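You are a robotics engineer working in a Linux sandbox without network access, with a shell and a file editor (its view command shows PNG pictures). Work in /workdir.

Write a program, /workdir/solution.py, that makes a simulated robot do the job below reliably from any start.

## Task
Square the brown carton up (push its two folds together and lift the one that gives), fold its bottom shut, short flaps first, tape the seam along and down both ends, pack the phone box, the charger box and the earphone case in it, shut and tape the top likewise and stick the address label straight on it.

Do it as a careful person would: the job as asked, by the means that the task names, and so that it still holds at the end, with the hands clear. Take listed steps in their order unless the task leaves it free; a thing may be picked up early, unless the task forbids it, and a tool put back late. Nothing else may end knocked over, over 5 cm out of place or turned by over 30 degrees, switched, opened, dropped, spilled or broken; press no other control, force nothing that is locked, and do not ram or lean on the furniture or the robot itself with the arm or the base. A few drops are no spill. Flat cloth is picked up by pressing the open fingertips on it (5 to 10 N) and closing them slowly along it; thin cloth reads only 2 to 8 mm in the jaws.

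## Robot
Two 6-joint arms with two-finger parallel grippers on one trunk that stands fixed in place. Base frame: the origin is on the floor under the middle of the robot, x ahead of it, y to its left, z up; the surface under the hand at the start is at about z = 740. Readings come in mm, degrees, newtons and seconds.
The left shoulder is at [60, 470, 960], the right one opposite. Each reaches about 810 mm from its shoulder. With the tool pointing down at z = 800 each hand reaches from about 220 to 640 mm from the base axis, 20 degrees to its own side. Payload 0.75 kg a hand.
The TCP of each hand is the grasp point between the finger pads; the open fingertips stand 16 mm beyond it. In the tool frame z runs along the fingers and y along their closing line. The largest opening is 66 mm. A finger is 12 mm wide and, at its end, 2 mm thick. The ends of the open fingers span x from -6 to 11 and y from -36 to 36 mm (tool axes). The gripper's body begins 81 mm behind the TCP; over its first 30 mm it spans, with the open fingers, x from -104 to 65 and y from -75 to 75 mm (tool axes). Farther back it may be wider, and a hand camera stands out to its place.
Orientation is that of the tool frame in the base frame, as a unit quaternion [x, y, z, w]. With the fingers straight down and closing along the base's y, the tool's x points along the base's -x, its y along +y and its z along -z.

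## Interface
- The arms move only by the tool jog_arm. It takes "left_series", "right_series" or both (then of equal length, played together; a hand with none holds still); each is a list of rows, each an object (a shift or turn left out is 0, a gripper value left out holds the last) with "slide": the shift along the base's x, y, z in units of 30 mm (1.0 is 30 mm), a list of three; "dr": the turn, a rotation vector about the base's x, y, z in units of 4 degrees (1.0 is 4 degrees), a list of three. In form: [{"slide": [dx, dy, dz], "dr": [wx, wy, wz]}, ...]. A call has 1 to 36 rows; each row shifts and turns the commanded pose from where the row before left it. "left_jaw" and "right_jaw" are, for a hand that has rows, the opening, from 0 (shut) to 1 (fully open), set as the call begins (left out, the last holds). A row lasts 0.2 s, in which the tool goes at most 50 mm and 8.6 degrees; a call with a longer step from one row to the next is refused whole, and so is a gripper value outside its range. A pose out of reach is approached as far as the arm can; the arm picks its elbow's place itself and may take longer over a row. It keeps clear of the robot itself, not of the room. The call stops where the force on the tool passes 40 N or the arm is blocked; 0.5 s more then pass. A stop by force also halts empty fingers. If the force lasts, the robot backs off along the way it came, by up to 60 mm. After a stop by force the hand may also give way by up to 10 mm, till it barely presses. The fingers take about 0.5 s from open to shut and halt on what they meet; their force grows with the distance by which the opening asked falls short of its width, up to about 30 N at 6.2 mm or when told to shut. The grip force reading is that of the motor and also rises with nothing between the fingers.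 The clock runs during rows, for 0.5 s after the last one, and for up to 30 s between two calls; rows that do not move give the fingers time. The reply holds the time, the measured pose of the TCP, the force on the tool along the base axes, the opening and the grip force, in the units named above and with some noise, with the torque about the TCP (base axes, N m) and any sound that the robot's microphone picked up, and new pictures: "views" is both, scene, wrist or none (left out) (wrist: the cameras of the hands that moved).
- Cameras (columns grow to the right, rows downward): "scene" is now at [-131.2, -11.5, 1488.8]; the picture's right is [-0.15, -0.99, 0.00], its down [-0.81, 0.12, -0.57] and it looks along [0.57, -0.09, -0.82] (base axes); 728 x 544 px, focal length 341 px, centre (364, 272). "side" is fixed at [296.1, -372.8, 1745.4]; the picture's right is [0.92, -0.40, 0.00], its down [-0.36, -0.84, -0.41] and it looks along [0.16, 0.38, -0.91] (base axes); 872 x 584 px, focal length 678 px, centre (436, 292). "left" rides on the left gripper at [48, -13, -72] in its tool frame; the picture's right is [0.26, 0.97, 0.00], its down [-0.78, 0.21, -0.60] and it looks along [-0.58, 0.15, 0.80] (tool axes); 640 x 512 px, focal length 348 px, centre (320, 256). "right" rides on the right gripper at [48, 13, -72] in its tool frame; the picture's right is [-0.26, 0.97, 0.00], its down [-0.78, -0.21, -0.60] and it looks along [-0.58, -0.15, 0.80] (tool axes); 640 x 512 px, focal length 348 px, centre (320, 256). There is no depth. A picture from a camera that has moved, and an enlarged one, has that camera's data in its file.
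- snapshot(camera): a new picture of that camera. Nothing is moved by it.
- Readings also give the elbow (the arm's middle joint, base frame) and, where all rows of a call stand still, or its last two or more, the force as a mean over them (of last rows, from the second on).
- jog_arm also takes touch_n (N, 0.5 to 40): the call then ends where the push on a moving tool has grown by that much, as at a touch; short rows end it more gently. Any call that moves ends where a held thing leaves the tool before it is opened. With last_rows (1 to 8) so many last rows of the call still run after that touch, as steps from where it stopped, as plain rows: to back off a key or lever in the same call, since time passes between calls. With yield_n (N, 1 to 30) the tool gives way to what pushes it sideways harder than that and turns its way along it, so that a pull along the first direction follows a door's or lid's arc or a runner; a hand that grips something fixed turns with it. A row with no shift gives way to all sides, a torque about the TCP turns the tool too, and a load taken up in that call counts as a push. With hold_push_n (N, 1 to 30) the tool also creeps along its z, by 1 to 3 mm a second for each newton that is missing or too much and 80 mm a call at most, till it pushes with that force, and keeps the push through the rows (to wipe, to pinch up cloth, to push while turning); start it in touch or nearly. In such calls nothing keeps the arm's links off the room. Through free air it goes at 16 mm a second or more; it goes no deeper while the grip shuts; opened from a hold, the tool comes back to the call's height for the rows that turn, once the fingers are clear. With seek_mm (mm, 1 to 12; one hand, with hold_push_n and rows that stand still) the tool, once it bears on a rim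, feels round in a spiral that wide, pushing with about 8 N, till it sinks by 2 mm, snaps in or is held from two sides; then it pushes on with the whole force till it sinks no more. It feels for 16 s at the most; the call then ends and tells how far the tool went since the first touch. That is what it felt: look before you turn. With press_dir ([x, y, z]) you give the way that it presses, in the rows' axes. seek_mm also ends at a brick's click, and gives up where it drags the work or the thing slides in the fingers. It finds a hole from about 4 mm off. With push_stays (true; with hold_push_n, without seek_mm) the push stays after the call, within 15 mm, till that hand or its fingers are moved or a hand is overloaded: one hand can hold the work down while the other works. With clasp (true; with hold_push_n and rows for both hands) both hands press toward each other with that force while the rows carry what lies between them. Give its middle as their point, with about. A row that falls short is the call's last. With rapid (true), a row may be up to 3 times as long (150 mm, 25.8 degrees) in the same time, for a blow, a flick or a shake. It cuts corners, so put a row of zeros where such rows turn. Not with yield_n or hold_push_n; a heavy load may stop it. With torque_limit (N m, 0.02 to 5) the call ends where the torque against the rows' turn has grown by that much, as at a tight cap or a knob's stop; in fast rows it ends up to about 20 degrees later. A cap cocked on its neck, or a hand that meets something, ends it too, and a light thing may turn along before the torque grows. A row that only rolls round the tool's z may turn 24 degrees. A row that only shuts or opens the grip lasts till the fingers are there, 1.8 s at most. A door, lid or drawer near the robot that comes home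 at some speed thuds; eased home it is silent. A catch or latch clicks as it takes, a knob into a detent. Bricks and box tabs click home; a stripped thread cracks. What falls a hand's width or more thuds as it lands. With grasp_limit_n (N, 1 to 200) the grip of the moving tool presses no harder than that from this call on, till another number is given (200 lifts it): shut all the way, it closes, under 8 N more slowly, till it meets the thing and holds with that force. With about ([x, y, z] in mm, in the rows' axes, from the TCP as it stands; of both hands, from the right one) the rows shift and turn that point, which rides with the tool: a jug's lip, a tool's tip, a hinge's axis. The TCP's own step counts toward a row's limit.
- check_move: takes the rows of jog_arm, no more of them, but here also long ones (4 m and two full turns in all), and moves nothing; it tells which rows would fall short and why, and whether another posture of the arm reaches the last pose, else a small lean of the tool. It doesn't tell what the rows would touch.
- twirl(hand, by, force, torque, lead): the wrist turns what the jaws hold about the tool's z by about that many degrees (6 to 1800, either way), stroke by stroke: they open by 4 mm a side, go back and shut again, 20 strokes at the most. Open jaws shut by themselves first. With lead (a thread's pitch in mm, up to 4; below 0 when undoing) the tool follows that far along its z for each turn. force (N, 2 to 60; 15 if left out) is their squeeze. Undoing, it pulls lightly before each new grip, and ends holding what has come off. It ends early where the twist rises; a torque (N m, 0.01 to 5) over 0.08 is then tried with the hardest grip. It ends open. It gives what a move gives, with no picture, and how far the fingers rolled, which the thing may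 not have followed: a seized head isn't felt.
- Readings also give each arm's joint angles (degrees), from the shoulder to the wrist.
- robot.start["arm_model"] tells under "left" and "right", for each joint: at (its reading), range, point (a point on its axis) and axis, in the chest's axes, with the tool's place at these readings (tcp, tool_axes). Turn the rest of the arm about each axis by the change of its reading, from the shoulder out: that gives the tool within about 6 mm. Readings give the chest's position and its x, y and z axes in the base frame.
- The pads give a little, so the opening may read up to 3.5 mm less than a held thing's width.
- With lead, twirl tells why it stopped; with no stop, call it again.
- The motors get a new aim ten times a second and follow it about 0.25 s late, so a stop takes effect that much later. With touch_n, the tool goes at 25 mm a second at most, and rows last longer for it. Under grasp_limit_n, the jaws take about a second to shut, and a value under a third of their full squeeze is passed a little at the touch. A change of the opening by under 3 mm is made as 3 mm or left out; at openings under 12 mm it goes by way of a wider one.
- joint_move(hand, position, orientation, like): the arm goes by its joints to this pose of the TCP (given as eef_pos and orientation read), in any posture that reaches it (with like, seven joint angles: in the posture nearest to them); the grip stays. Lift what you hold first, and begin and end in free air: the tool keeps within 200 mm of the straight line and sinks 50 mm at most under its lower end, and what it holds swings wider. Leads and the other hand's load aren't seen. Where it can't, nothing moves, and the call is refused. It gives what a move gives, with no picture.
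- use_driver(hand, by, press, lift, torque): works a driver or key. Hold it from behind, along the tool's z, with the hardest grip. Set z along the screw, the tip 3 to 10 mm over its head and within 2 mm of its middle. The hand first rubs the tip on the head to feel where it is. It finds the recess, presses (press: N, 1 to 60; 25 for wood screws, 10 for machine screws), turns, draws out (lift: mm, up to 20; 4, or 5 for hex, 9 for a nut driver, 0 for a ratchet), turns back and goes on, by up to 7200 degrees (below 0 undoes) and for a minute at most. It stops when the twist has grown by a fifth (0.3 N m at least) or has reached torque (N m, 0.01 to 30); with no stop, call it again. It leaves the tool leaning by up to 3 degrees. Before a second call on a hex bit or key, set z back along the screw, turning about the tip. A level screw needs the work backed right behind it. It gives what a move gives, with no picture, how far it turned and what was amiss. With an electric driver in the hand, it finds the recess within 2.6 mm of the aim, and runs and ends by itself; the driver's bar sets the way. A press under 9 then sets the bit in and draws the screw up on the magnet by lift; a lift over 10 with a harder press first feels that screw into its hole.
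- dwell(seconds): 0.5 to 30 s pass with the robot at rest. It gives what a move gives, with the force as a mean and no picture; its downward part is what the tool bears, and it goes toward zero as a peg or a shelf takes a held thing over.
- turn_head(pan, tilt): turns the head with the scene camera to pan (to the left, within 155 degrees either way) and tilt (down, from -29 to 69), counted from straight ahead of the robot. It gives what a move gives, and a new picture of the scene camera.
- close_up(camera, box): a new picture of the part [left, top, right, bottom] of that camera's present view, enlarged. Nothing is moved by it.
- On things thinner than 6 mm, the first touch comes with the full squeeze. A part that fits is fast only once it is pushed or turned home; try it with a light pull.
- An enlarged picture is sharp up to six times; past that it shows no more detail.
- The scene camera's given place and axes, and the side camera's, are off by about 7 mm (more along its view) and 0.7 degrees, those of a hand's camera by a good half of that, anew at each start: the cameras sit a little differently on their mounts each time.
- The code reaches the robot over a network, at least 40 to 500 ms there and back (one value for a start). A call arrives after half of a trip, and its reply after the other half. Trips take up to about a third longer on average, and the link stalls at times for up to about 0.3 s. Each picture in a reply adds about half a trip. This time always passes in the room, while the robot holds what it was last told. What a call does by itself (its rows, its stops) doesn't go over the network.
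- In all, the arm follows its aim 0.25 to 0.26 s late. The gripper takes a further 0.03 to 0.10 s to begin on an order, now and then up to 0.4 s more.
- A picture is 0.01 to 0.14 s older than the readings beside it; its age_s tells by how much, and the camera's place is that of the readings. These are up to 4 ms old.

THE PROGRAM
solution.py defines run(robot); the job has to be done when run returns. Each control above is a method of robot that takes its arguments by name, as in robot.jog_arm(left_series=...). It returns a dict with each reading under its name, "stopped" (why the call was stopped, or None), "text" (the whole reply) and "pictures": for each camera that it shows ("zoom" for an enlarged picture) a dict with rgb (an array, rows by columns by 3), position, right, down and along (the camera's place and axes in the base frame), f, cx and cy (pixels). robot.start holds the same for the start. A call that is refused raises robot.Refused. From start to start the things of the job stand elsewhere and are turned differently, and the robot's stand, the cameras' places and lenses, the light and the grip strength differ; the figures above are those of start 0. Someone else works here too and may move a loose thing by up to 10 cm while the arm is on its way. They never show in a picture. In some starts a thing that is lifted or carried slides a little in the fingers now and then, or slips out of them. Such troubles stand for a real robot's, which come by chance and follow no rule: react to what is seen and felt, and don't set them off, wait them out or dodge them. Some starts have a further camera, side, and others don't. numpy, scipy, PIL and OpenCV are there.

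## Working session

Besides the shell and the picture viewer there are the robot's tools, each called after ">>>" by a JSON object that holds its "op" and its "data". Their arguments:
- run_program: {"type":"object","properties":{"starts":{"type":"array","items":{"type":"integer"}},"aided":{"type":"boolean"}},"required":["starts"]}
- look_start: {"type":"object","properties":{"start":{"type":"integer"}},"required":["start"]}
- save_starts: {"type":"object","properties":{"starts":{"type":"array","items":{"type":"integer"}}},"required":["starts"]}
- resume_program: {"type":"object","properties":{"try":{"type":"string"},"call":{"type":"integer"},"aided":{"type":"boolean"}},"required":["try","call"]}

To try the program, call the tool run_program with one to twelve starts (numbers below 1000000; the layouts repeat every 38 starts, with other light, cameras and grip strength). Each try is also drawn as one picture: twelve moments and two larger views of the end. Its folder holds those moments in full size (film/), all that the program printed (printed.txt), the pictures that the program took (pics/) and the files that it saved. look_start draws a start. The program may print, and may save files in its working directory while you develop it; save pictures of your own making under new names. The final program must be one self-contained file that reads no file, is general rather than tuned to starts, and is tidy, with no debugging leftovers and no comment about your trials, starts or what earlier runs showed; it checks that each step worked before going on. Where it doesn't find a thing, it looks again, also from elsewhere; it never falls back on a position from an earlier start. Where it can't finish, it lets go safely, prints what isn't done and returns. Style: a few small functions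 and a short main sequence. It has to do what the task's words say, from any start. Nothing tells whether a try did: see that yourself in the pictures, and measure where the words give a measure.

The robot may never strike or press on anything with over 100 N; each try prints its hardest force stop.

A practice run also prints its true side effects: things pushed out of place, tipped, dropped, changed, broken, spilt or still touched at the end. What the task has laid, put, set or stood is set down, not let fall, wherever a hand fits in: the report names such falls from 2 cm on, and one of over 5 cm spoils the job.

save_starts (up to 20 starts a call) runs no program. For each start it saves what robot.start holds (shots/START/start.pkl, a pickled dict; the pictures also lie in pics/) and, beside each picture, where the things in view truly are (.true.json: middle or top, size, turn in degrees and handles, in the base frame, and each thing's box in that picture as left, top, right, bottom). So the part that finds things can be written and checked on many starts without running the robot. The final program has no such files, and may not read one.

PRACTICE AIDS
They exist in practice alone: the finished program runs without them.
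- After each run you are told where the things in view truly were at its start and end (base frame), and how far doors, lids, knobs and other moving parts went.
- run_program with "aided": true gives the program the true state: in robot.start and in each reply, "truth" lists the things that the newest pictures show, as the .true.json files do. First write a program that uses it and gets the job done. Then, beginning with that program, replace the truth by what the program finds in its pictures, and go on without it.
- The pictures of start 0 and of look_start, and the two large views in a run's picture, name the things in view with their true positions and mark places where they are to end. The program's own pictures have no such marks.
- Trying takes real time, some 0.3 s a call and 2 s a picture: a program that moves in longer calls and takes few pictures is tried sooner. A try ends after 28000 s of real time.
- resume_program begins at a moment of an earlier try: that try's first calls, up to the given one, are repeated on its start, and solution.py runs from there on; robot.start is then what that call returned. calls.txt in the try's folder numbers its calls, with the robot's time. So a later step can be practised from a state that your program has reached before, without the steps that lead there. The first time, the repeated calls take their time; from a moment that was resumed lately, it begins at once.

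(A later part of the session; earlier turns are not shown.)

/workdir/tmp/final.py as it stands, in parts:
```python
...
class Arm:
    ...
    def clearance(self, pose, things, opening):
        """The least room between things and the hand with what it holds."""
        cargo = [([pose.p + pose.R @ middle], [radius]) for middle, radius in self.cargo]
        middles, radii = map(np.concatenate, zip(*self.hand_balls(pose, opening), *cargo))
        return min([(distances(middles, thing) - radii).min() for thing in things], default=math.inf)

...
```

>>> {"op": "run_program", "data": {"starts": [127,122,131,34], "aided": true}}

```text
start 127: the program ran to its end; ended at 1519 s after 716 calls; force stops 0; side effects: none; picture: runs/149_start127/film.png
truly, at the start (base frame, mm): brown carton middle [396.0, -171.0, 742.0], turned -106.0 degrees; phone box middle [314.0, 111.0, 757.0], turned 102.0 degrees; brown carton inside top [356.0, -160.0, 818.0], turned -106.0 degrees; charger box middle [349.0, 233.0, 757.0], turned 100.0 degrees; earphone case middle [421.0, 101.0, 752.0], turned -113.0 degrees; address label middle [561.0, 189.0, 815.0], turned -114.0 degrees; brown carton left bottom flap middle [326.0, -115.0, 748.0], turned to 0.0 degrees (shut 90.0, open 0.0); brown carton front bottom flap middle [313.0, -148.0, 742.0], turned to 0.0 degrees (shut 90.0, open 0.0); brown carton left wall middle [406.0, -137.0, 748.0], turned to 2.0 degrees (shut 90.0, open 0.0); brown carton back bottom flap middle [273.0, -292.0, 751.0], turned to 0.0 degrees (shut 90.0, open 0.0); brown carton left top flap middle [485.0, -159.0, 748.0], turned to 0.0 degrees (shut 90.0, open 0.0); brown carton back wall middle [356.0, -316.0, 751.0], turned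 to 178.0 degrees (shut 90.0, open 0.0); brown carton front top flap middle [479.0, -194.0, 742.0], turned to 0.0 degrees (shut 90.0, open 0.0); brown carton back top flap middle [439.0, -339.0, 751.0], turned to 0.0 degrees (shut 90.0, open 0.0); label feeder middle [584.0, 178.0, 777.0], turned -114.0 degrees; yellow test lead middle [325.0, 386.0, 743.0]
truly, at the end (base frame, mm): brown carton middle [324.0, -153.0, 790.0], turned 138.0 degrees; phone box middle [420.0, -83.0, 764.0], turned -44.0 degrees; charger box middle [359.0, -136.0, 763.0], turned 46.0 degrees; address label middle [353.0, -111.0, 840.0], turned -133.0 degrees; yellow banana plug middle [303.0, 533.0, 746.0], turned 0.0 degrees; yellow banana plug middle [347.0, 533.0, 746.0], turned 0.0 degrees; white usb plug middle [408.0, 531.0, 744.0], turned 0.0 degrees; yellow test lead middle [325.0, 386.0, 743.0]; white usb plug middle [452.0, 531.0, 744.0], turned 0.0 degrees; white test lead middle [430.0, 389.0, 742.0]; blue tape gun middle [534.0, -491.0, 769.0], turned 19.0 degrees
truly, parts that move: brown carton left bottom flap turns from 90 (shut) to 0 (open) degrees: 0 at the start, 0 to 148.6 on the way, 89.7 at the end; brown carton front bottom flap turns from 90 (shut) to 0 (open) degrees: 0 at the start, -8.2 to 90.4 on the way, 90 at the end; brown carton left wall turns from 90 (shut) to 0 (open) degrees: 2 at the start, 2 to 135 on the way, 87.4 at the end; brown carton back bottom flap turns from 90 (shut) to 0 (open) degrees: 0 at the start, -23.2 to 90.5 on the way, 90 at the end; brown carton left top flap turns from 90 (shut) to 0 (open) degrees: 0 at the start, 0 to 130.6 on the way, 89.9 at the end; brown carton back wall turns from 90 (shut) to 0 (open) degrees: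 178 at the start, 45 to 178 on the way, 92.6 at the end; brown carton front top flap turns from 90 (shut) to 0 (open) degrees: 0 at the start, -60.6 to 90.4 on the way, 90.2 at the end; brown carton back top flap turns from 90 (shut) to 0 (open) degrees: 0 at the start, -60.7 to 90.5 on the way, 90.2 at the end
715 box [370 -99] 137 2 [86 89 107 88] 31 e [-2 0] -1 th 87 [-9 -1 17 -2]
label [-3 3 -1]

start 122: the program ran to its end; ended at 1621 s after 709 calls; force stops 0; side effects: none; picture: runs/149_start122/film.png
truly, at the start (base frame, mm): brown carton middle [512.0, -218.0, 742.0], turned -83.0 degrees; phone box middle [405.0, -26.0, 757.0], turned -9.0 degrees; brown carton inside top [470.0, -223.0, 818.0], turned -83.0 degrees; charger box middle [395.0, 120.0, 757.0], turned 35.0 degrees; earphone case middle [499.0, 131.0, 752.0], turned 18.0 degrees; address label middle [558.0, 1.0, 815.0], turned -78.0 degrees; yellow test lead middle [375.0, 287.0, 743.0]; brown carton left bottom flap middle [426.0, -193.0, 748.0], turned to 0.0 degrees (shut 90.0, open 0.0); brown carton front bottom flap middle [426.0, -228.0, 742.0], turned to 0.0 degrees (shut 90.0, open 0.0); label feeder middle [583.0, 7.0, 777.0], turned -78.0 degrees; brown carton back bottom flap middle [444.0, -377.0, 751.0], turned to 0.0 degrees (shut 90.0, open 0.0); white test lead middle [480.0, 289.0, 742.0]; brown carton left wall middle [507.0, -183.0, 748.0], turned to 2.0 degrees (shut 90.0, open 0.0); brown carton back wall middle [529.0, -367.0, 751.0], turned to 178.0 degrees (shut 90.0, open 0.0); brown carton left top flap middle [589.0, -173.0, 748.0], turned to 0.0 degrees (shut 90.0, open 0.0); brown carton front top flap middle [597.0, -208.0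, 742.0], turned to 0.0 degrees (shut 90.0, open 0.0)
truly, at the end (base frame, mm): brown carton middle [320.0, -161.0, 790.0], turned 137.0 degrees; phone box middle [418.0, -95.0, 764.0], turned -46.0 degrees; brown carton inside top [371.0, -105.0, 748.0], turned 137.0 degrees; charger box middle [356.0, -144.0, 763.0], turned 46.0 degrees; earphone case middle [390.0, -81.0, 793.0], turned 49.0 degrees; address label middle [346.0, -115.0, 840.0], turned -131.0 degrees; yellow banana plug middle [353.0, 434.0, 746.0], turned 0.0 degrees; yellow banana plug middle [397.0, 434.0, 746.0], turned 0.0 degrees; white usb plug middle [458.0, 432.0, 744.0], turned 0.0 degrees; blue tape gun middle [498.0, -585.0, 769.0], turned -1.0 degrees; white usb plug middle [502.0, 431.0, 744.0], turned 0.0 degrees; yellow test lead middle [375.0, 287.0, 743.0]
truly, parts that move: brown carton left bottom flap turns from 90 (shut) to 0 (open) degrees: 0 at the start, 0 to 150.4 on the way, 89.7 at the end; brown carton front bottom flap turns from 90 (shut) to 0 (open) degrees: 0 at the start, -0.1 to 90.4 on the way, 90 at the end; brown carton back bottom flap turns from 90 (shut) to 0 (open) degrees: 0 at the start, -27.5 to 90.5 on the way, 90 at the end; brown carton left wall turns from 90 (shut) to 0 (open) degrees: 2 at the start, 2 to 135 on the way, 87.4 at the end; brown carton back wall turns from 90 (shut) to 0 (open) degrees: 178 at the start, 45 to 178 on the way, 92.6 at the end; brown carton left top flap turns from 90 (shut) to 0 (open) degrees: 0 at the start, -1.4 to 132.9 on the way, 89.9 at the end; brown carton front top flap turns from 90 (shut) to 0 (open) degrees: 0 at the start, -61.1 to 90.4 on the way, 90.2 at the end; brown carton back top flap turns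 from 90 (shut) to 0 (open) degrees: 0 at the start, -58.8 to 90.5 on the way, 90.2 at the end
708 box [368 -104] 137 3 [82 90 99 90] 37 e [-2 0] 0 th 87 [-13 0 9 -1]
label [-3 8 1]

start 131: the program ran to its end; ended at 1672 s after 653 calls; force stops 0; side effects: none; picture: runs/149_start131/film.png
truly, at the start (base frame, mm): brown carton middle [367.0, -184.0, 742.0], turned -97.0 degrees; phone box middle [331.0, 80.0, 757.0], turned -64.0 degrees; brown carton inside top [325.0, -179.0, 818.0], turned -97.0 degrees; charger box middle [450.0, 104.0, 757.0], turned -49.0 degrees; earphone case middle [599.0, 138.0, 752.0], turned 57.0 degrees; address label middle [556.0, 2.0, 815.0], turned -100.0 degrees; brown carton left wall middle [371.0, -149.0, 748.0], turned to 2.0 degrees (shut 90.0, open 0.0); brown carton left top flap middle [453.0, -159.0, 748.0], turned to 0.0 degrees (shut 90.0, open 0.0); brown carton left bottom flap middle [289.0, -139.0, 748.0], turned to 0.0 degrees (shut 90.0, open 0.0); brown carton front top flap middle [452.0, -195.0, 742.0], turned to 0.0 degrees (shut 90.0, open 0.0); brown carton front bottom flap middle [281.0, -173.0, 742.0], turned to 0.0 degrees (shut 90.0, open 0.0); brown carton back wall middle [348.0, -333.0, 751.0], turned to 178.0 degrees (shut 90.0, open 0.0); brown carton back top flap middle [434.0, -343.0, 751.0], turned to 0.0 degrees (shut 90.0, open 0.0); brown carton back bottom flap middle [262.0, -322.0, 751.0], turned to 0.0 degrees (shut 90.0, open 0.0); label feeder middle [582.0, -2.0, 777.0], turned -100.0 degrees; yellow test lead middle [325.0, 286.0, 743.0]
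truly, at the end (base frame, mm): brown carton middle [317.0, -159.0, 790.0], turned 138.0 degrees; phone box middle [414.0, -86.0, 764.0], turned 137.0 degrees; brown carton inside top [368.0, -102.0, 748.0], turned 138.0 degrees; charger box middle [351.0, -138.0, 763.0], turned 47.0 degrees; earphone case middle [385.0, -80.0, 793.0], turned 49.0 degrees; address label middle [345.0, -118.0, 840.0], turned -131.0 degrees; yellow banana plug middle [303.0, 433.0, 746.0], turned 0.0 degrees; yellow banana plug middle [347.0, 433.0, 746.0], turned 0.0 degrees; white usb plug middle [408.0, 431.0, 744.0], turned 0.0 degrees; white usb plug middle [452.0, 431.0, 744.0], turned 0.0 degrees; blue tape gun middle [509.0, -617.0, 769.0], turned -3.0 degrees; yellow test lead middle [325.0, 286.0, 743.0]; bench meter middle [600.0, 550.0, 790.0], turned -90.0 degrees; white test lead middle [430.0, 289.0, 742.0]
truly, parts that move: brown carton left wall turns from 90 (shut) to 0 (open) degrees: 2 at the start, 2 to 135 on the way, 87.5 at the end; brown carton left top flap turns from 90 (shut) to 0 (open) degrees: 0 at the start, 0 to 132.9 on the way, 89.9 at the end; brown carton left bottom flap turns from 90 (shut) to 0 (open) degrees: 0 at the start, -0.2 to 150.7 on the way, 89.7 at the end; brown carton front top flap turns from 90 (shut) to 0 (open) degrees: 0 at the start, -60 to 90.4 on the way, 90.2 at the end; brown carton front bottom flap turns from 90 (shut) to 0 (open) degrees: 0 at the start, -1.2 to 90.4 on the way, 90 at the end; brown carton back wall turns from 90 (shut) to 0 (open) degrees: 178 at the start, 45 to 178 on the way, 92.5 at the end; brown carton back top flap turns from 90 (shut) to 0 (open) degrees: 0 at the start, -57.4 to 90.5 on the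 way, 90.2 at the end; brown carton back bottom flap turns from 90 (shut) to 0 (open) degrees: 0 at the start, -19.9 to 90.5 on the way, 90 at the end
652 box [370 -101] 138 3 [79 91 93 90] 38 e [0 0] 0 th 88 [-15 1 3 -1]
label [-2 2 1]

start 34: the program ran to its end; ended at 1880 s after 796 calls; force stops 0; side effects: none; picture: runs/149_start34/film.png
truly, at the start (base frame, mm): brown carton middle [430.0, -195.0, 742.0], turned -90.0 degrees; phone box middle [320.0, 30.0, 757.0], turned -88.0 degrees; brown carton inside top [388.0, -195.0, 818.0], turned -90.0 degrees; charger box middle [433.0, 0.0, 757.0], turned -85.0 degrees; earphone case middle [607.0, -78.0, 752.0], turned 124.0 degrees; address label middle [585.0, 30.0, 815.0], turned -90.0 degrees; brown carton left bottom flap middle [348.0, -160.0, 748.0], turned to 0.0 degrees (shut 90.0, open 0.0); brown carton front bottom flap middle [344.0, -195.0, 742.0], turned to 0.0 degrees (shut 90.0, open 0.0); brown carton left wall middle [430.0, -160.0, 748.0], turned to 2.0 degrees (shut 90.0, open 0.0); brown carton back bottom flap middle [344.0, -345.0, 751.0], turned to 0.0 degrees (shut 90.0, open 0.0); brown carton back wall middle [430.0, -345.0, 751.0], turned to 178.0 degrees (shut 90.0, open 0.0); brown carton left top flap middle [512.0, -160.0, 748.0], turned to 0.0 degrees (shut 90.0, open 0.0); brown carton front top flap middle [516.0, -195.0, 742.0], turned to 0.0 degrees (shut 90.0, open 0.0); brown carton back top flap middle [516.0, -345.0, 751.0], turned to 0.0 degrees (shut 90.0, open 0.0); yellow test lead middle [325.0, 287.0, 743.0]; white test lead middle [430.0, 289.0, 742.0]
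truly, at the end (base frame, mm): brown carton middle [306.0, -160.0, 790.0], turned 137.0 degrees; phone box middle [403.0, -91.0, 764.0], turned 132.0 degrees; brown carton inside top [359.0, -104.0, 748.0], turned 137.0 degrees; charger box middle [342.0, -141.0, 763.0], turned -136.0 degrees; earphone case middle [377.0, -79.0, 793.0], turned 138.0 degrees; address label middle [332.0, -114.0, 840.0], turned -132.0 degrees; yellow banana plug middle [303.0, 434.0, 746.0], turned 0.0 degrees; yellow banana plug middle [347.0, 434.0, 746.0], turned 0.0 degrees; white usb plug middle [408.0, 432.0, 744.0], turned 0.0 degrees; blue tape gun middle [482.0, -584.0, 769.0], turned 9.0 degrees; white usb plug middle [452.0, 431.0, 744.0], turned 0.0 degrees; yellow test lead middle [325.0, 287.0, 743.0]; bench meter middle [600.0, 550.0, 790.0], turned -90.0 degrees; white test lead middle [430.0, 289.0, 742.0]
truly, parts that move: brown carton left bottom flap turns from 90 (shut) to 0 (open) degrees: 0 at the start, -1.2 to 150.8 on the way, 89.7 at the end; brown carton front bottom flap turns from 90 (shut) to 0 (open) degrees: 0 at the start, -6.3 to 90.4 on the way, 90 at the end; brown carton left wall turns from 90 (shut) to 0 (open) degrees: 2 at the start, 2 to 135 on the way, 87.6 at the end; brown carton back bottom flap turns from 90 (shut) to 0 (open) degrees: 0 at the start, -26.7 to 90.5 on the way, 90 at the end; brown carton back wall turns from 90 (shut) to 0 (open) degrees: 178 at the start, 45 to 178 on the way, 92.4 at the end; brown carton left top flap turns from 90 (shut) to 0 (open) degrees: 0 at the start, -1.8 to 133 on the way, 90 at the end; brown carton front top flap turns from 90 (shut) to 0 (open) degrees: 0 at the start, -60.9 to 90.4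 on the way, 90.3 at the end; brown carton back top flap turns from 90 (shut) to 0 (open) degrees: 0 at the start, -59.5 to 90.5 on the way, 90.3 at the end
795 box [365 -102] 137 3 [83 89 100 88] 36 e [1 0] 0 th 88 [-11 -1 10 -2]
label [-6 7 0]
```

```bash
cd /workdir; grep -nE "==|RETRY|Trouble|confirm|dab|earph|inside|dabbed|done|label" runs/149_start127/log.txt | cut -c1-200 | tail -70; echo; grep -hE "RETRY|Trouble|dab| 10 |over|out |done" runs/149_start122/log.txt | cut -c1-200 | tail -16; grep -cE "RETRY" runs/149_*/log.txt
```

```text
1:== 0 calibrate the arms 0s
4:== 51 find the things 89s
6:56 find earphone case [-1 -2 5] 36 1
7:57 find label [0 -4 -1] 57 1
10:== 59 square the carton up 101s
11:61 confirm phon r True [1 1 0] 55
12:63 confirm phon r True [2 0 -1] 50
19:== 130 shut and tape its bottom 318s
37:203 confirm tape r True [-3 3 -1] 46
69:281 confirm tape r True [-2 3 0] 44
101:== 348 turn it over 818s
108:== 360 pack the phone box 856s
115:393 confirm phon r True [0 0 -1] 53
116:398 confirm phon r True [-1 -1 -1] 48
124:  417 inside phone box scene 85
125:== 417 pack the charger box 966s
126:419 confirm char l True [4 2 -1] 61
127:424 confirm char l True [4 2 -1] 60
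135:  443 inside charger box scene 199
136:== 443 pack the earphone case 1010s
137:445 confirm earp l True [1 0 -1] 44
138:450 confirm earp l True [1 1 -1] 41
142:  465 0 earph [-17 9 883] tilt 3 box [-2 2] [0 -30 0 -30] lag [1 -1 -10] 57
143:  466 in earph [-7 29 800] tilt 12 box [-2 2] [0 -30 0 -30] lag [1 -1 -1] 57
144:  468 out earph [-7 31 793] tilt 0 box [-2 2] [0 -30 0 -30] lag [0 -1 -8] 66
146:  471 inside earphone case scene 204
147:== 471 shut and tape its top 1055s
168:555 confirm tape r True [-3 3 -1] 45
200:== 619 stick the label on 1411s
202:622 confirm labe l True [0 -4 -1] 45
208:dab -49 1 [-1 -1 -6] [2 1 10]
209:dab -35 2 [0 -1 -6] [2 -1 16]
210:dab -21 2 [0 0 -7] [0 -2 13]
211:dab -7 2 [0 0 -6] [0 -2 15]
212:  677 dabbed [2 27 848] yaw -1 tilt 0 [840 857] lag [-1 1 4] 0
214:dab 7 2 [0 -1 -3] [2 1 11]
215:dab 21 2 [0 0 -4] [3 0 10]
216:dab 35 2 [-1 0 -3] [2 1 11]
217:dab 49 2 [-1 0 -6] [0 -2 14]
218:  711 done [3 26 840] yaw -1 tilt 0 [840 840] lag [-1 -4 -1] 14
220:label [-3 3 -1]

  459 out earph [0 30 793] tilt 0 box [-1 0] [0 -31 -1 -30] lag [3 1 -2] 54
  568 [-125 10 -35 5] r [-125 -1 -1] al -31 lag [-14 4 -8] box [0 0] 
  595 [101 42 21] r [110 -22 44] al 16 lag [4 10 -8] box [0 0] 
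  636 over [13 23 882] yaw 1 tilt 47 [840 924] lag [1 -1 0] 0
  638 10 [1 24 860] yaw 1 tilt 13 [840 880] lag [-1 2 -4] 0
dab -49 5 [-1 0 -4] [0 -1 12]
dab -35 7 [-3 0 -5] [-1 -3 10]
dab -21 7 [0 0 -2] [-2 -2 8]
dab -7 6 [1 0 -4] [0 -3 14]
  673 dabbed [0 25 860] yaw 1 tilt 12 [840 880] lag [-2 3 -3] 0
  676 out [8 24 840] yaw 2 tilt 1 [840 841] lag [0 0 0] 14
dab 7 6 [1 -1 -4] [-1 -3 13]
dab 21 6 [1 0 -4] [-2 -4 12]
dab 35 6 [0 1 -4] [1 -3 14]
dab 49 6 [0 0 -4] [1 -2 12]
  705 done [9 25 840] yaw 2 tilt 0 [840 841] lag [4 -1 -7] 14
runs/149_start122/log.txt:0
runs/149_start127/log.txt:0
runs/149_start131/log.txt:0
runs/149_start34/log.txt:0
```

View /workdir/runs/149_start127/film.png

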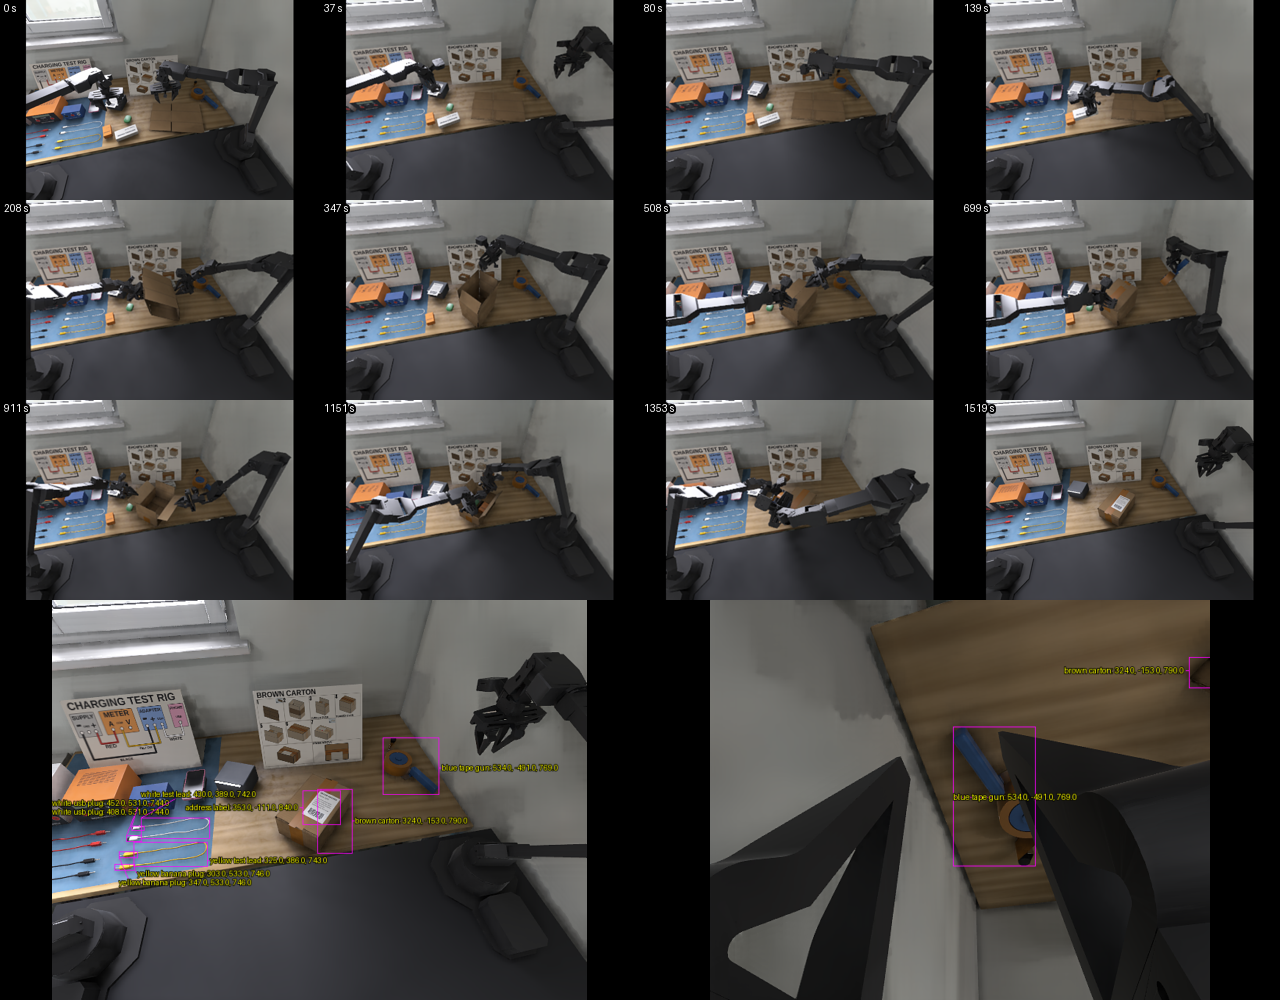

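```bash
cd /workdir && sed -i "/'DRY' in globals() or pr('dab'/d" src/label.py && ./final.py && cp -r src src_150 && cp solution.py tmp/solution_150.py && grep -nE "DRY|pr\(|pickle|open\(" solution.py
```

```text
unused ['_', '__init__']
undefined []
local model {'eye'}
2477 lines; 0 over 130; []
1308:def squeeze_open(rig, tube):
1387:        squeeze_open(rig, scene.tube)
```

>>> {"op": "run_program", "data": {"starts": [173,175,176,177,178,179,188,160,165,169,186,171]}}

```text
start 173: the program ran to its end; ended at 2122 s after 828 calls; force stops 0; side effects: none; picture: runs/150_start173/film.png
truly, at the start (base frame, mm): brown carton middle [423.0, -97.0, 742.0], turned -73.0 degrees; phone box middle [320.0, 119.0, 757.0], turned -92.0 degrees; brown carton inside top [383.0, -109.0, 818.0], turned -73.0 degrees; charger box middle [418.0, 133.0, 757.0], turned -36.0 degrees; earphone case middle [635.0, -77.0, 752.0], turned 155.0 degrees; address label middle [608.0, 164.0, 815.0], turned -89.0 degrees; brown carton left bottom flap middle [334.0, -88.0, 748.0], turned to 0.0 degrees (shut 90.0, open 0.0); brown carton front bottom flap middle [341.0, -123.0, 742.0], turned to 0.0 degrees (shut 90.0, open 0.0); brown carton left wall middle [413.0, -63.0, 748.0], turned to 2.0 degrees (shut 90.0, open 0.0); brown carton back bottom flap middle [385.0, -266.0, 751.0], turned to 0.0 degrees (shut 90.0, open 0.0); brown carton left top flap middle [491.0, -39.0, 748.0], turned to 0.0 degrees (shut 90.0, open 0.0); brown carton back wall middle [467.0, -240.0, 751.0], turned to 178.0 degrees (shut 90.0, open 0.0); yellow test lead middle [325.0, 386.0, 743.0]; brown carton front top flap middle [506.0, -71.0, 742.0], turned to 0.0 degrees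 (shut 90.0, open 0.0); white test lead middle [430.0, 389.0, 742.0]; label feeder middle [634.0, 164.0, 777.0], turned -89.0 degrees
truly, at the end (base frame, mm): brown carton middle [327.0, -160.0, 790.0], turned 139.0 degrees; phone box middle [426.0, -89.0, 764.0], turned -44.0 degrees; brown carton inside top [377.0, -102.0, 748.0], turned 139.0 degrees; charger box middle [364.0, -141.0, 763.0], turned 47.0 degrees; earphone case middle [400.0, -87.0, 793.0], turned -132.0 degrees; address label middle [356.0, -116.0, 840.0], turned -131.0 degrees; yellow banana plug middle [303.0, 533.0, 746.0], turned 0.0 degrees; yellow banana plug middle [347.0, 533.0, 746.0], turned 0.0 degrees; white usb plug middle [408.0, 531.0, 744.0], turned 0.0 degrees; yellow test lead middle [325.0, 386.0, 743.0]; white usb plug middle [452.0, 531.0, 744.0], turned 0.0 degrees; white test lead middle [430.0, 389.0, 742.0]; blue tape gun middle [517.0, -452.0, 769.0], turned 3.0 degrees
truly, parts that move: brown carton left bottom flap turns from 90 (shut) to 0 (open) degrees: 0 at the start, -0.4 to 151.1 on the way, 89.7 at the end; brown carton front bottom flap turns from 90 (shut) to 0 (open) degrees: 0 at the start, -6.5 to 90.4 on the way, 90 at the end; brown carton left wall turns from 90 (shut) to 0 (open) degrees: 2 at the start, 2 to 135 on the way, 87.5 at the end; brown carton back bottom flap turns from 90 (shut) to 0 (open) degrees: 0 at the start, -20.7 to 90.4 on the way, 90 at the end; brown carton left top flap turns from 90 (shut) to 0 (open) degrees: 0 at the start, -1.1 to 133 on the way, 89.9 at the end; brown carton back wall turns from 90 (shut) to 0 (open) degrees: 178 at the start, 45 to 178 on the way, 92.5 at the end; brown carton front top flap turns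 from 90 (shut) to 0 (open) degrees: 0 at the start, -60.2 to 90.4 on the way, 90.2 at the end; brown carton back top flap turns from 90 (shut) to 0 (open) degrees: 0 at the start, -58.1 to 90.5 on the way, 90.2 at the end
Trouble: the carton is nowhere to be seen
Trouble: something slipped out of a hand
Trouble: something slipped out of a hand
Trouble: something slipped out of a hand
Not done: stick the label on

start 175: the program ran to its end; ended at 1630 s after 713 calls; force stops 0; side effects: none; picture: runs/150_start175/film.png
truly, at the start (base frame, mm): brown carton middle [445.0, -123.0, 742.0], turned -102.0 degrees; phone box middle [318.0, 188.0, 757.0], turned -82.0 degrees; brown carton inside top [403.0, -115.0, 818.0], turned -102.0 degrees; charger box middle [427.0, 219.0, 757.0], turned -160.0 degrees; earphone case middle [611.0, 219.0, 752.0], turned -71.0 degrees; address label middle [522.0, 107.0, 815.0], turned -100.0 degrees; brown carton left bottom flap middle [371.0, -72.0, 748.0], turned to 0.0 degrees (shut 90.0, open 0.0); brown carton front bottom flap middle [360.0, -106.0, 742.0], turned to 0.0 degrees (shut 90.0, open 0.0); brown carton left wall middle [452.0, -89.0, 748.0], turned to 2.0 degrees (shut 90.0, open 0.0); brown carton back bottom flap middle [329.0, -252.0, 751.0], turned to 0.0 degrees (shut 90.0, open 0.0); brown carton left top flap middle [533.0, -106.0, 748.0], turned to 0.0 degrees (shut 90.0, open 0.0); brown carton back wall middle [413.0, -270.0, 751.0], turned to 178.0 degrees (shut 90.0, open 0.0); brown carton front top flap middle [529.0, -141.0, 742.0], turned to 0.0 degrees (shut 90.0, open 0.0); yellow test lead middle [325.0, 386.0, 743.0]; white test lead middle [430.0, 389.0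, 742.0]; label feeder middle [547.0, 102.0, 777.0], turned -100.0 degrees
truly, at the end (base frame, mm): brown carton middle [313.0, -167.0, 790.0], turned 135.0 degrees; phone box middle [416.0, -102.0, 764.0], turned -48.0 degrees; brown carton inside top [367.0, -113.0, 748.0], turned 135.0 degrees; charger box middle [351.0, -150.0, 763.0], turned -137.0 degrees; earphone case middle [387.0, -90.0, 793.0], turned -44.0 degrees; address label middle [346.0, -123.0, 840.0], turned -136.0 degrees; yellow banana plug middle [303.0, 533.0, 746.0], turned 0.0 degrees; yellow banana plug middle [347.0, 533.0, 746.0], turned 0.0 degrees; white usb plug middle [408.0, 531.0, 744.0], turned 0.0 degrees; yellow test lead middle [325.0, 386.0, 743.0]; blue tape gun middle [438.0, -476.0, 769.0], turned -1.0 degrees; white usb plug middle [452.0, 531.0, 744.0], turned 0.0 degrees; white test lead middle [430.0, 389.0, 742.0]; bench meter middle [600.0, 650.0, 790.0], turned -90.0 degrees
truly, parts that move: brown carton left bottom flap turns from 90 (shut) to 0 (open) degrees: 0 at the start, -0.3 to 150.3 on the way, 89.7 at the end; brown carton front bottom flap turns from 90 (shut) to 0 (open) degrees: 0 at the start, -6.8 to 90.4 on the way, 90 at the end; brown carton left wall turns from 90 (shut) to 0 (open) degrees: 2 at the start, 2 to 133.7 on the way, 87.5 at the end; brown carton back bottom flap turns from 90 (shut) to 0 (open) degrees: 0 at the start, -21 to 90.4 on the way, 90 at the end; brown carton left top flap turns from 90 (shut) to 0 (open) degrees: 0 at the start, -1.4 to 133 on the way, 90 at the end; brown carton back wall turns from 90 (shut) to 0 (open) degrees: 178 at the start, 46.3 to 178 on the way, 92.6 at the end; brown carton front top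 flap turns from 90 (shut) to 0 (open) degrees: 0 at the start, -60.6 to 90.4 on the way, 90.3 at the end; brown carton back top flap turns from 90 (shut) to 0 (open) degrees: 0 at the start, -60.2 to 90.5 on the way, 90.3 at the end
Trouble: the earphone case is nowhere to be seen
Trouble: the earphone case is nowhere to be seen
The carton is packed, taped and labelled.

start 176: the program ran to its end; ended at 1821 s after 754 calls; force stops 0; side effects: none; picture: runs/150_start176/film.png
truly, at the start (base frame, mm): phone box middle [345.0, 115.0, 757.0], turned -62.0 degrees; brown carton inside top [437.0, -92.0, 818.0], turned -111.0 degrees; charger box middle [489.0, 249.0, 757.0], turned -88.0 degrees; earphone case middle [462.0, 75.0, 752.0], turned -79.0 degrees; address label middle [562.0, 104.0, 815.0], turned -94.0 degrees; brown carton left bottom flap middle [412.0, -45.0, 748.0], turned to 0.0 degrees (shut 90.0, open 0.0); brown carton front bottom flap middle [396.0, -77.0, 742.0], turned to 0.0 degrees (shut 90.0, open 0.0); brown carton back bottom flap middle [343.0, -217.0, 751.0], turned to 0.0 degrees (shut 90.0, open 0.0); label feeder middle [588.0, 102.0, 777.0], turned -94.0 degrees; brown carton left wall middle [489.0, -74.0, 748.0], turned to 2.0 degrees (shut 90.0, open 0.0); brown carton back wall middle [424.0, -248.0, 751.0], turned to 178.0 degrees (shut 90.0, open 0.0); yellow test lead middle [325.0, 387.0, 743.0]; white test lead middle [430.0, 389.0, 742.0]; brown carton left top flap middle [566.0, -103.0, 748.0], turned to 0.0 degrees (shut 90.0, open 0.0); brown carton front top flap middle [558.0, -138.0, 742.0], turned to 0.0 degrees (shut 90.0, open 0.0); brown carton back top flap middle [505.0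, -278.0, 751.0], turned to 0.0 degrees (shut 90.0, open 0.0)
truly, at the end (base frame, mm): brown carton middle [327.0, -160.0, 790.0], turned 137.0 degrees; phone box middle [423.0, -90.0, 764.0], turned 136.0 degrees; brown carton inside top [379.0, -104.0, 748.0], turned 137.0 degrees; charger box middle [364.0, -145.0, 763.0], turned -131.0 degrees; earphone case middle [396.0, -79.0, 793.0], turned 139.0 degrees; address label middle [356.0, -113.0, 840.0], turned -133.0 degrees; yellow banana plug middle [303.0, 534.0, 746.0], turned 0.0 degrees; yellow banana plug middle [347.0, 534.0, 746.0], turned 0.0 degrees; white usb plug middle [408.0, 532.0, 744.0], turned 0.0 degrees; yellow test lead middle [325.0, 387.0, 743.0]; white usb plug middle [452.0, 531.0, 744.0], turned 0.0 degrees; blue tape gun middle [485.0, -488.0, 769.0], turned 8.0 degrees; white test lead middle [430.0, 389.0, 742.0]; bench meter middle [600.0, 650.0, 790.0], turned -90.0 degrees
truly, parts that move: brown carton left bottom flap turns from 90 (shut) to 0 (open) degrees: 0 at the start, -0.8 to 149.3 on the way, 89.7 at the end; brown carton front bottom flap turns from 90 (shut) to 0 (open) degrees: 0 at the start, -5.8 to 90.4 on the way, 90 at the end; brown carton back bottom flap turns from 90 (shut) to 0 (open) degrees: 0 at the start, -29 to 90.5 on the way, 90 at the end; brown carton left wall turns from 90 (shut) to 0 (open) degrees: 2 at the start, 2 to 133.6 on the way, 87.5 at the end; brown carton back wall turns from 90 (shut) to 0 (open) degrees: 178 at the start, 46.4 to 178 on the way, 92.5 at the end; brown carton left top flap turns from 90 (shut) to 0 (open) degrees: 0 at the start, -1.6 to 133 on the way, 90 at the end; brown carton front top flap turns from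 90 (shut) to 0 (open) degrees: 0 at the start, -61.7 to 90.4 on the way, 90.3 at the end; brown carton back top flap turns from 90 (shut) to 0 (open) degrees: 0 at the start, -59.6 to 90.5 on the way, 90.2 at the end
The carton is packed, taped and labelled.

start 177: the program ran to its end; ended at 1684 s after 694 calls; force stops 0; side effects: none; picture: runs/150_start177/film.png
truly, at the start (base frame, mm): brown carton middle [430.0, -145.0, 742.0], turned -90.0 degrees; phone box middle [320.0, 80.0, 757.0], turned -88.0 degrees; brown carton inside top [388.0, -145.0, 818.0], turned -90.0 degrees; charger box middle [396.0, 152.0, 757.0], turned 4.0 degrees; earphone case middle [604.0, -40.0, 752.0], turned -114.0 degrees; address label middle [585.0, 80.0, 815.0], turned -90.0 degrees; brown carton back bottom flap middle [344.0, -295.0, 751.0], turned to 0.0 degrees (shut 90.0, open 0.0); brown carton back wall middle [430.0, -295.0, 751.0], turned to 178.0 degrees (shut 90.0, open 0.0); brown carton front bottom flap middle [344.0, -145.0, 742.0], turned to 0.0 degrees (shut 90.0, open 0.0); brown carton left bottom flap middle [348.0, -110.0, 748.0], turned to 0.0 degrees (shut 90.0, open 0.0); brown carton left wall middle [430.0, -110.0, 748.0], turned to 2.0 degrees (shut 90.0, open 0.0); brown carton back top flap middle [516.0, -295.0, 751.0], turned to 0.0 degrees (shut 90.0, open 0.0); brown carton front top flap middle [516.0, -145.0, 742.0], turned to 0.0 degrees (shut 90.0, open 0.0); brown carton left top flap middle [512.0, -110.0, 748.0], turned to 0.0 degrees (shut 90.0, open 0.0); label feeder middle [611.0, 80.0, 777.0], turned -90.0 degrees; yellow test lead middle [325.0, 337.0, 743.0]
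truly, at the end (base frame, mm): brown carton middle [330.0, -167.0, 790.0], turned 136.0 degrees; phone box middle [430.0, -101.0, 764.0], turned -49.0 degrees; brown carton inside top [383.0, -112.0, 748.0], turned 136.0 degrees; charger box middle [366.0, -148.0, 763.0], turned 40.0 degrees; earphone case middle [406.0, -93.0, 793.0], turned -39.0 degrees; address label middle [360.0, -126.0, 840.0], turned -135.0 degrees; yellow banana plug middle [303.0, 484.0, 746.0], turned 0.0 degrees; yellow banana plug middle [347.0, 484.0, 746.0], turned 0.0 degrees; white usb plug middle [408.0, 482.0, 744.0], turned 0.0 degrees; blue tape gun middle [472.0, -541.0, 769.0], turned 7.0 degrees; white usb plug middle [452.0, 481.0, 744.0], turned 0.0 degrees; yellow test lead middle [325.0, 337.0, 743.0]; white test lead middle [430.0, 339.0, 742.0]; bench meter middle [600.0, 600.0, 790.0], turned -90.0 degrees
truly, parts that move: brown carton back bottom flap turns from 90 (shut) to 0 (open) degrees: 0 at the start, -24.2 to 90.5 on the way, 90 at the end; brown carton back wall turns from 90 (shut) to 0 (open) degrees: 178 at the start, 45 to 178 on the way, 92.6 at the end; brown carton front bottom flap turns from 90 (shut) to 0 (open) degrees: 0 at the start, -6.9 to 90.4 on the way, 90 at the end; brown carton left bottom flap turns from 90 (shut) to 0 (open) degrees: 0 at the start, 0 to 150.5 on the way, 89.7 at the end; brown carton left wall turns from 90 (shut) to 0 (open) degrees: 2 at the start, 2 to 135 on the way, 87.4 at the end; brown carton back top flap turns from 90 (shut) to 0 (open) degrees: 0 at the start, -58.8 to 90.5 on the way, 90.2 at the end; brown carton front top flap turns from 90 (shut) to 0 (open) degrees: 0 at the start, -60.2 to 90.4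 on the way, 90.3 at the end; brown carton left top flap turns from 90 (shut) to 0 (open) degrees: 0 at the start, -0.3 to 132.9 on the way, 90 at the end
The carton is packed, taped and labelled.

start 178: the program ran to its end; ended at 1438 s after 633 calls; force stops 0; side effects: none; picture: runs/150_start178/film.png
truly, at the start (base frame, mm): phone box middle [431.0, 181.0, 757.0], turned 171.0 degrees; brown carton inside top [494.0, -158.0, 818.0], turned -92.0 degrees; charger box middle [591.0, 196.0, 757.0], turned 13.0 degrees; earphone case middle [507.0, 46.0, 752.0], turned 131.0 degrees; address label middle [635.0, 80.0, 815.0], turned -90.0 degrees; brown carton front bottom flap middle [449.0, -156.0, 742.0], turned to 0.0 degrees (shut 90.0, open 0.0); brown carton left bottom flap middle [454.0, -121.0, 748.0], turned to 0.0 degrees (shut 90.0, open 0.0); brown carton back bottom flap middle [444.0, -306.0, 751.0], turned to 0.0 degrees (shut 90.0, open 0.0); brown carton left wall middle [537.0, -124.0, 748.0], turned to 2.0 degrees (shut 90.0, open 0.0); brown carton back wall middle [530.0, -309.0, 751.0], turned to 178.0 degrees (shut 90.0, open 0.0); brown carton left top flap middle [619.0, -127.0, 748.0], turned to 0.0 degrees (shut 90.0, open 0.0); yellow test lead middle [375.0, 336.0, 743.0]; brown carton front top flap middle [622.0, -162.0, 742.0], turned to 0.0 degrees (shut 90.0, open 0.0); brown carton back top flap middle [617.0, -312.0, 751.0], turned to 0.0 degrees (shut 90.0, open 0.0); white test lead middle [480.0, 339.0, 742.0]; blue tape gun middle [514.0, -543.0, 769.0], turned 5.0 degrees
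truly, at the end (base frame, mm): brown carton middle [318.0, -158.0, 790.0], turned 137.0 degrees; phone box middle [419.0, -89.0, 764.0], turned 134.0 degrees; brown carton inside top [370.0, -102.0, 748.0], turned 137.0 degrees; charger box middle [353.0, -135.0, 763.0], turned 46.0 degrees; earphone case middle [394.0, -85.0, 793.0], turned 136.0 degrees; address label middle [352.0, -128.0, 840.0], turned -134.0 degrees; yellow banana plug middle [353.0, 483.0, 746.0], turned 0.0 degrees; yellow banana plug middle [397.0, 483.0, 746.0], turned 0.0 degrees; white usb plug middle [458.0, 481.0, 744.0], turned 0.0 degrees; yellow test lead middle [375.0, 336.0, 743.0]; white usb plug middle [502.0, 481.0, 744.0], turned 0.0 degrees; blue tape gun middle [519.0, -543.0, 769.0], turned 8.0 degrees; white test lead middle [480.0, 339.0, 742.0]
truly, parts that move: brown carton front bottom flap turns from 90 (shut) to 0 (open) degrees: 0 at the start, -6.2 to 90.4 on the way, 90 at the end; brown carton left bottom flap turns from 90 (shut) to 0 (open) degrees: 0 at the start, 0 to 150.3 on the way, 89.7 at the end; brown carton back bottom flap turns from 90 (shut) to 0 (open) degrees: 0 at the start, -19 to 90.5 on the way, 90 at the end; brown carton left wall turns from 90 (shut) to 0 (open) degrees: 2 at the start, 2 to 135 on the way, 87.4 at the end; brown carton back wall turns from 90 (shut) to 0 (open) degrees: 178 at the start, 45 to 178 on the way, 92.6 at the end; brown carton left top flap turns from 90 (shut) to 0 (open) degrees: 0 at the start, 0 to 130.1 on the way, 89.9 at the end; brown carton front top flap turns from 90 (shut) to 0 (open) degrees: 0 at the start, -60.9 to 90.4 on the way, 90.2 at the end; brown carton back top flap turns from 90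 (shut) to 0 (open) degrees: 0 at the start, -59.1 to 90.5 on the way, 90.2 at the end
The carton is packed, taped and labelled.

start 179: the program ran to its end; ended at 1666 s after 720 calls; force stops 0; side effects: none; picture: runs/150_start179/film.png
truly, at the start (base frame, mm): brown carton middle [420.0, -95.0, 742.0], turned -94.0 degrees; phone box middle [290.0, 133.0, 757.0], turned -88.0 degrees; brown carton inside top [378.0, -92.0, 818.0], turned -94.0 degrees; charger box middle [406.0, 201.0, 757.0], turned -83.0 degrees; earphone case middle [425.0, 100.0, 752.0], turned 153.0 degrees; address label middle [523.0, 217.0, 815.0], turned -94.0 degrees; label feeder middle [549.0, 215.0, 777.0], turned -94.0 degrees; brown carton left bottom flap middle [340.0, -54.0, 748.0], turned to 0.0 degrees (shut 90.0, open 0.0); brown carton left wall middle [422.0, -60.0, 748.0], turned to 2.0 degrees (shut 90.0, open 0.0); brown carton back bottom flap middle [324.0, -238.0, 751.0], turned to 0.0 degrees (shut 90.0, open 0.0); brown carton front bottom flap middle [334.0, -89.0, 742.0], turned to 0.0 degrees (shut 90.0, open 0.0); yellow test lead middle [325.0, 386.0, 743.0]; white test lead middle [430.0, 389.0, 742.0]; brown carton back wall middle [410.0, -244.0, 751.0], turned to 178.0 degrees (shut 90.0, open 0.0); brown carton left top flap middle [505.0, -65.0, 748.0], turned to 0.0 degrees (shut 90.0, open 0.0); brown carton front top flap middle [506.0, -101.0, 742.0], turned to 0.0 degrees (shut 90.0, open 0.0)
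truly, at the end (base frame, mm): brown carton middle [318.0, -162.0, 790.0], turned 137.0 degrees; phone box middle [413.0, -92.0, 764.0], turned -44.0 degrees; brown carton inside top [370.0, -106.0, 748.0], turned 137.0 degrees; charger box middle [352.0, -144.0, 763.0], turned -133.0 degrees; earphone case middle [395.0, -88.0, 793.0], turned 46.0 degrees; address label middle [344.0, -122.0, 840.0], turned -134.0 degrees; yellow banana plug middle [303.0, 533.0, 746.0], turned 0.0 degrees; yellow banana plug middle [347.0, 533.0, 746.0], turned 0.0 degrees; white usb plug middle [408.0, 531.0, 744.0], turned 0.0 degrees; yellow test lead middle [325.0, 386.0, 743.0]; white usb plug middle [452.0, 531.0, 744.0], turned 0.0 degrees; white test lead middle [430.0, 389.0, 742.0]; blue tape gun middle [467.0, -436.0, 769.0], turned 24.0 degrees
truly, parts that move: brown carton left bottom flap turns from 90 (shut) to 0 (open) degrees: 0 at the start, 0 to 151.4 on the way, 89.7 at the end; brown carton left wall turns from 90 (shut) to 0 (open) degrees: 2 at the start, 2 to 135 on the way, 87.4 at the end; brown carton back bottom flap turns from 90 (shut) to 0 (open) degrees: 0 at the start, -18.3 to 90.5 on the way, 90 at the end; brown carton front bottom flap turns from 90 (shut) to 0 (open) degrees: 0 at the start, -6 to 90.4 on the way, 90 at the end; brown carton back wall turns from 90 (shut) to 0 (open) degrees: 178 at the start, 45 to 178 on the way, 92.6 at the end; brown carton left top flap turns from 90 (shut) to 0 (open) degrees: 0 at the start, 0 to 132.9 on the way, 90 at the end; brown carton front top flap turns from 90 (shut) to 0 (open) degrees: 0 at the start, -62.8 to 90.4 on the way, 90.3 at the end; brown carton back top flap turns from 90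 (shut) to 0 (open) degrees: 0 at the start, -59.2 to 90.5 on the way, 90.2 at the end
The carton is packed, taped and labelled.

start 188: the program ran to its end; ended at 1628 s after 670 calls; force stops 0; side effects: none; picture: runs/150_start188/film.png
truly, at the start (base frame, mm): brown carton middle [454.0, -115.0, 742.0], turned -103.0 degrees; phone box middle [310.0, 105.0, 757.0], turned -91.0 degrees; brown carton inside top [414.0, -105.0, 818.0], turned -103.0 degrees; charger box middle [466.0, 160.0, 757.0], turned 110.0 degrees; earphone case middle [405.0, 70.0, 752.0], turned 170.0 degrees; address label middle [604.0, 99.0, 815.0], turned -119.0 degrees; brown carton left bottom flap middle [382.0, -62.0, 748.0], turned to 0.0 degrees (shut 90.0, open 0.0); brown carton front bottom flap middle [370.0, -95.0, 742.0], turned to 0.0 degrees (shut 90.0, open 0.0); brown carton back bottom flap middle [336.0, -241.0, 751.0], turned to 0.0 degrees (shut 90.0, open 0.0); brown carton left wall middle [463.0, -81.0, 748.0], turned to 2.0 degrees (shut 90.0, open 0.0); brown carton back wall middle [420.0, -261.0, 751.0], turned to 178.0 degrees (shut 90.0, open 0.0); brown carton left top flap middle [543.0, -100.0, 748.0], turned to 0.0 degrees (shut 90.0, open 0.0); brown carton front top flap middle [538.0, -135.0, 742.0], turned to 0.0 degrees (shut 90.0, open 0.0); brown carton back top flap middle [503.0, -281.0, 751.0], turned to 0.0 degrees (shut 90.0, open 0.0); yellow test lead middle [325.0, 386.0, 743.0]; label feeder middle [627.0, 87.0, 777.0], turned -119.0 degrees
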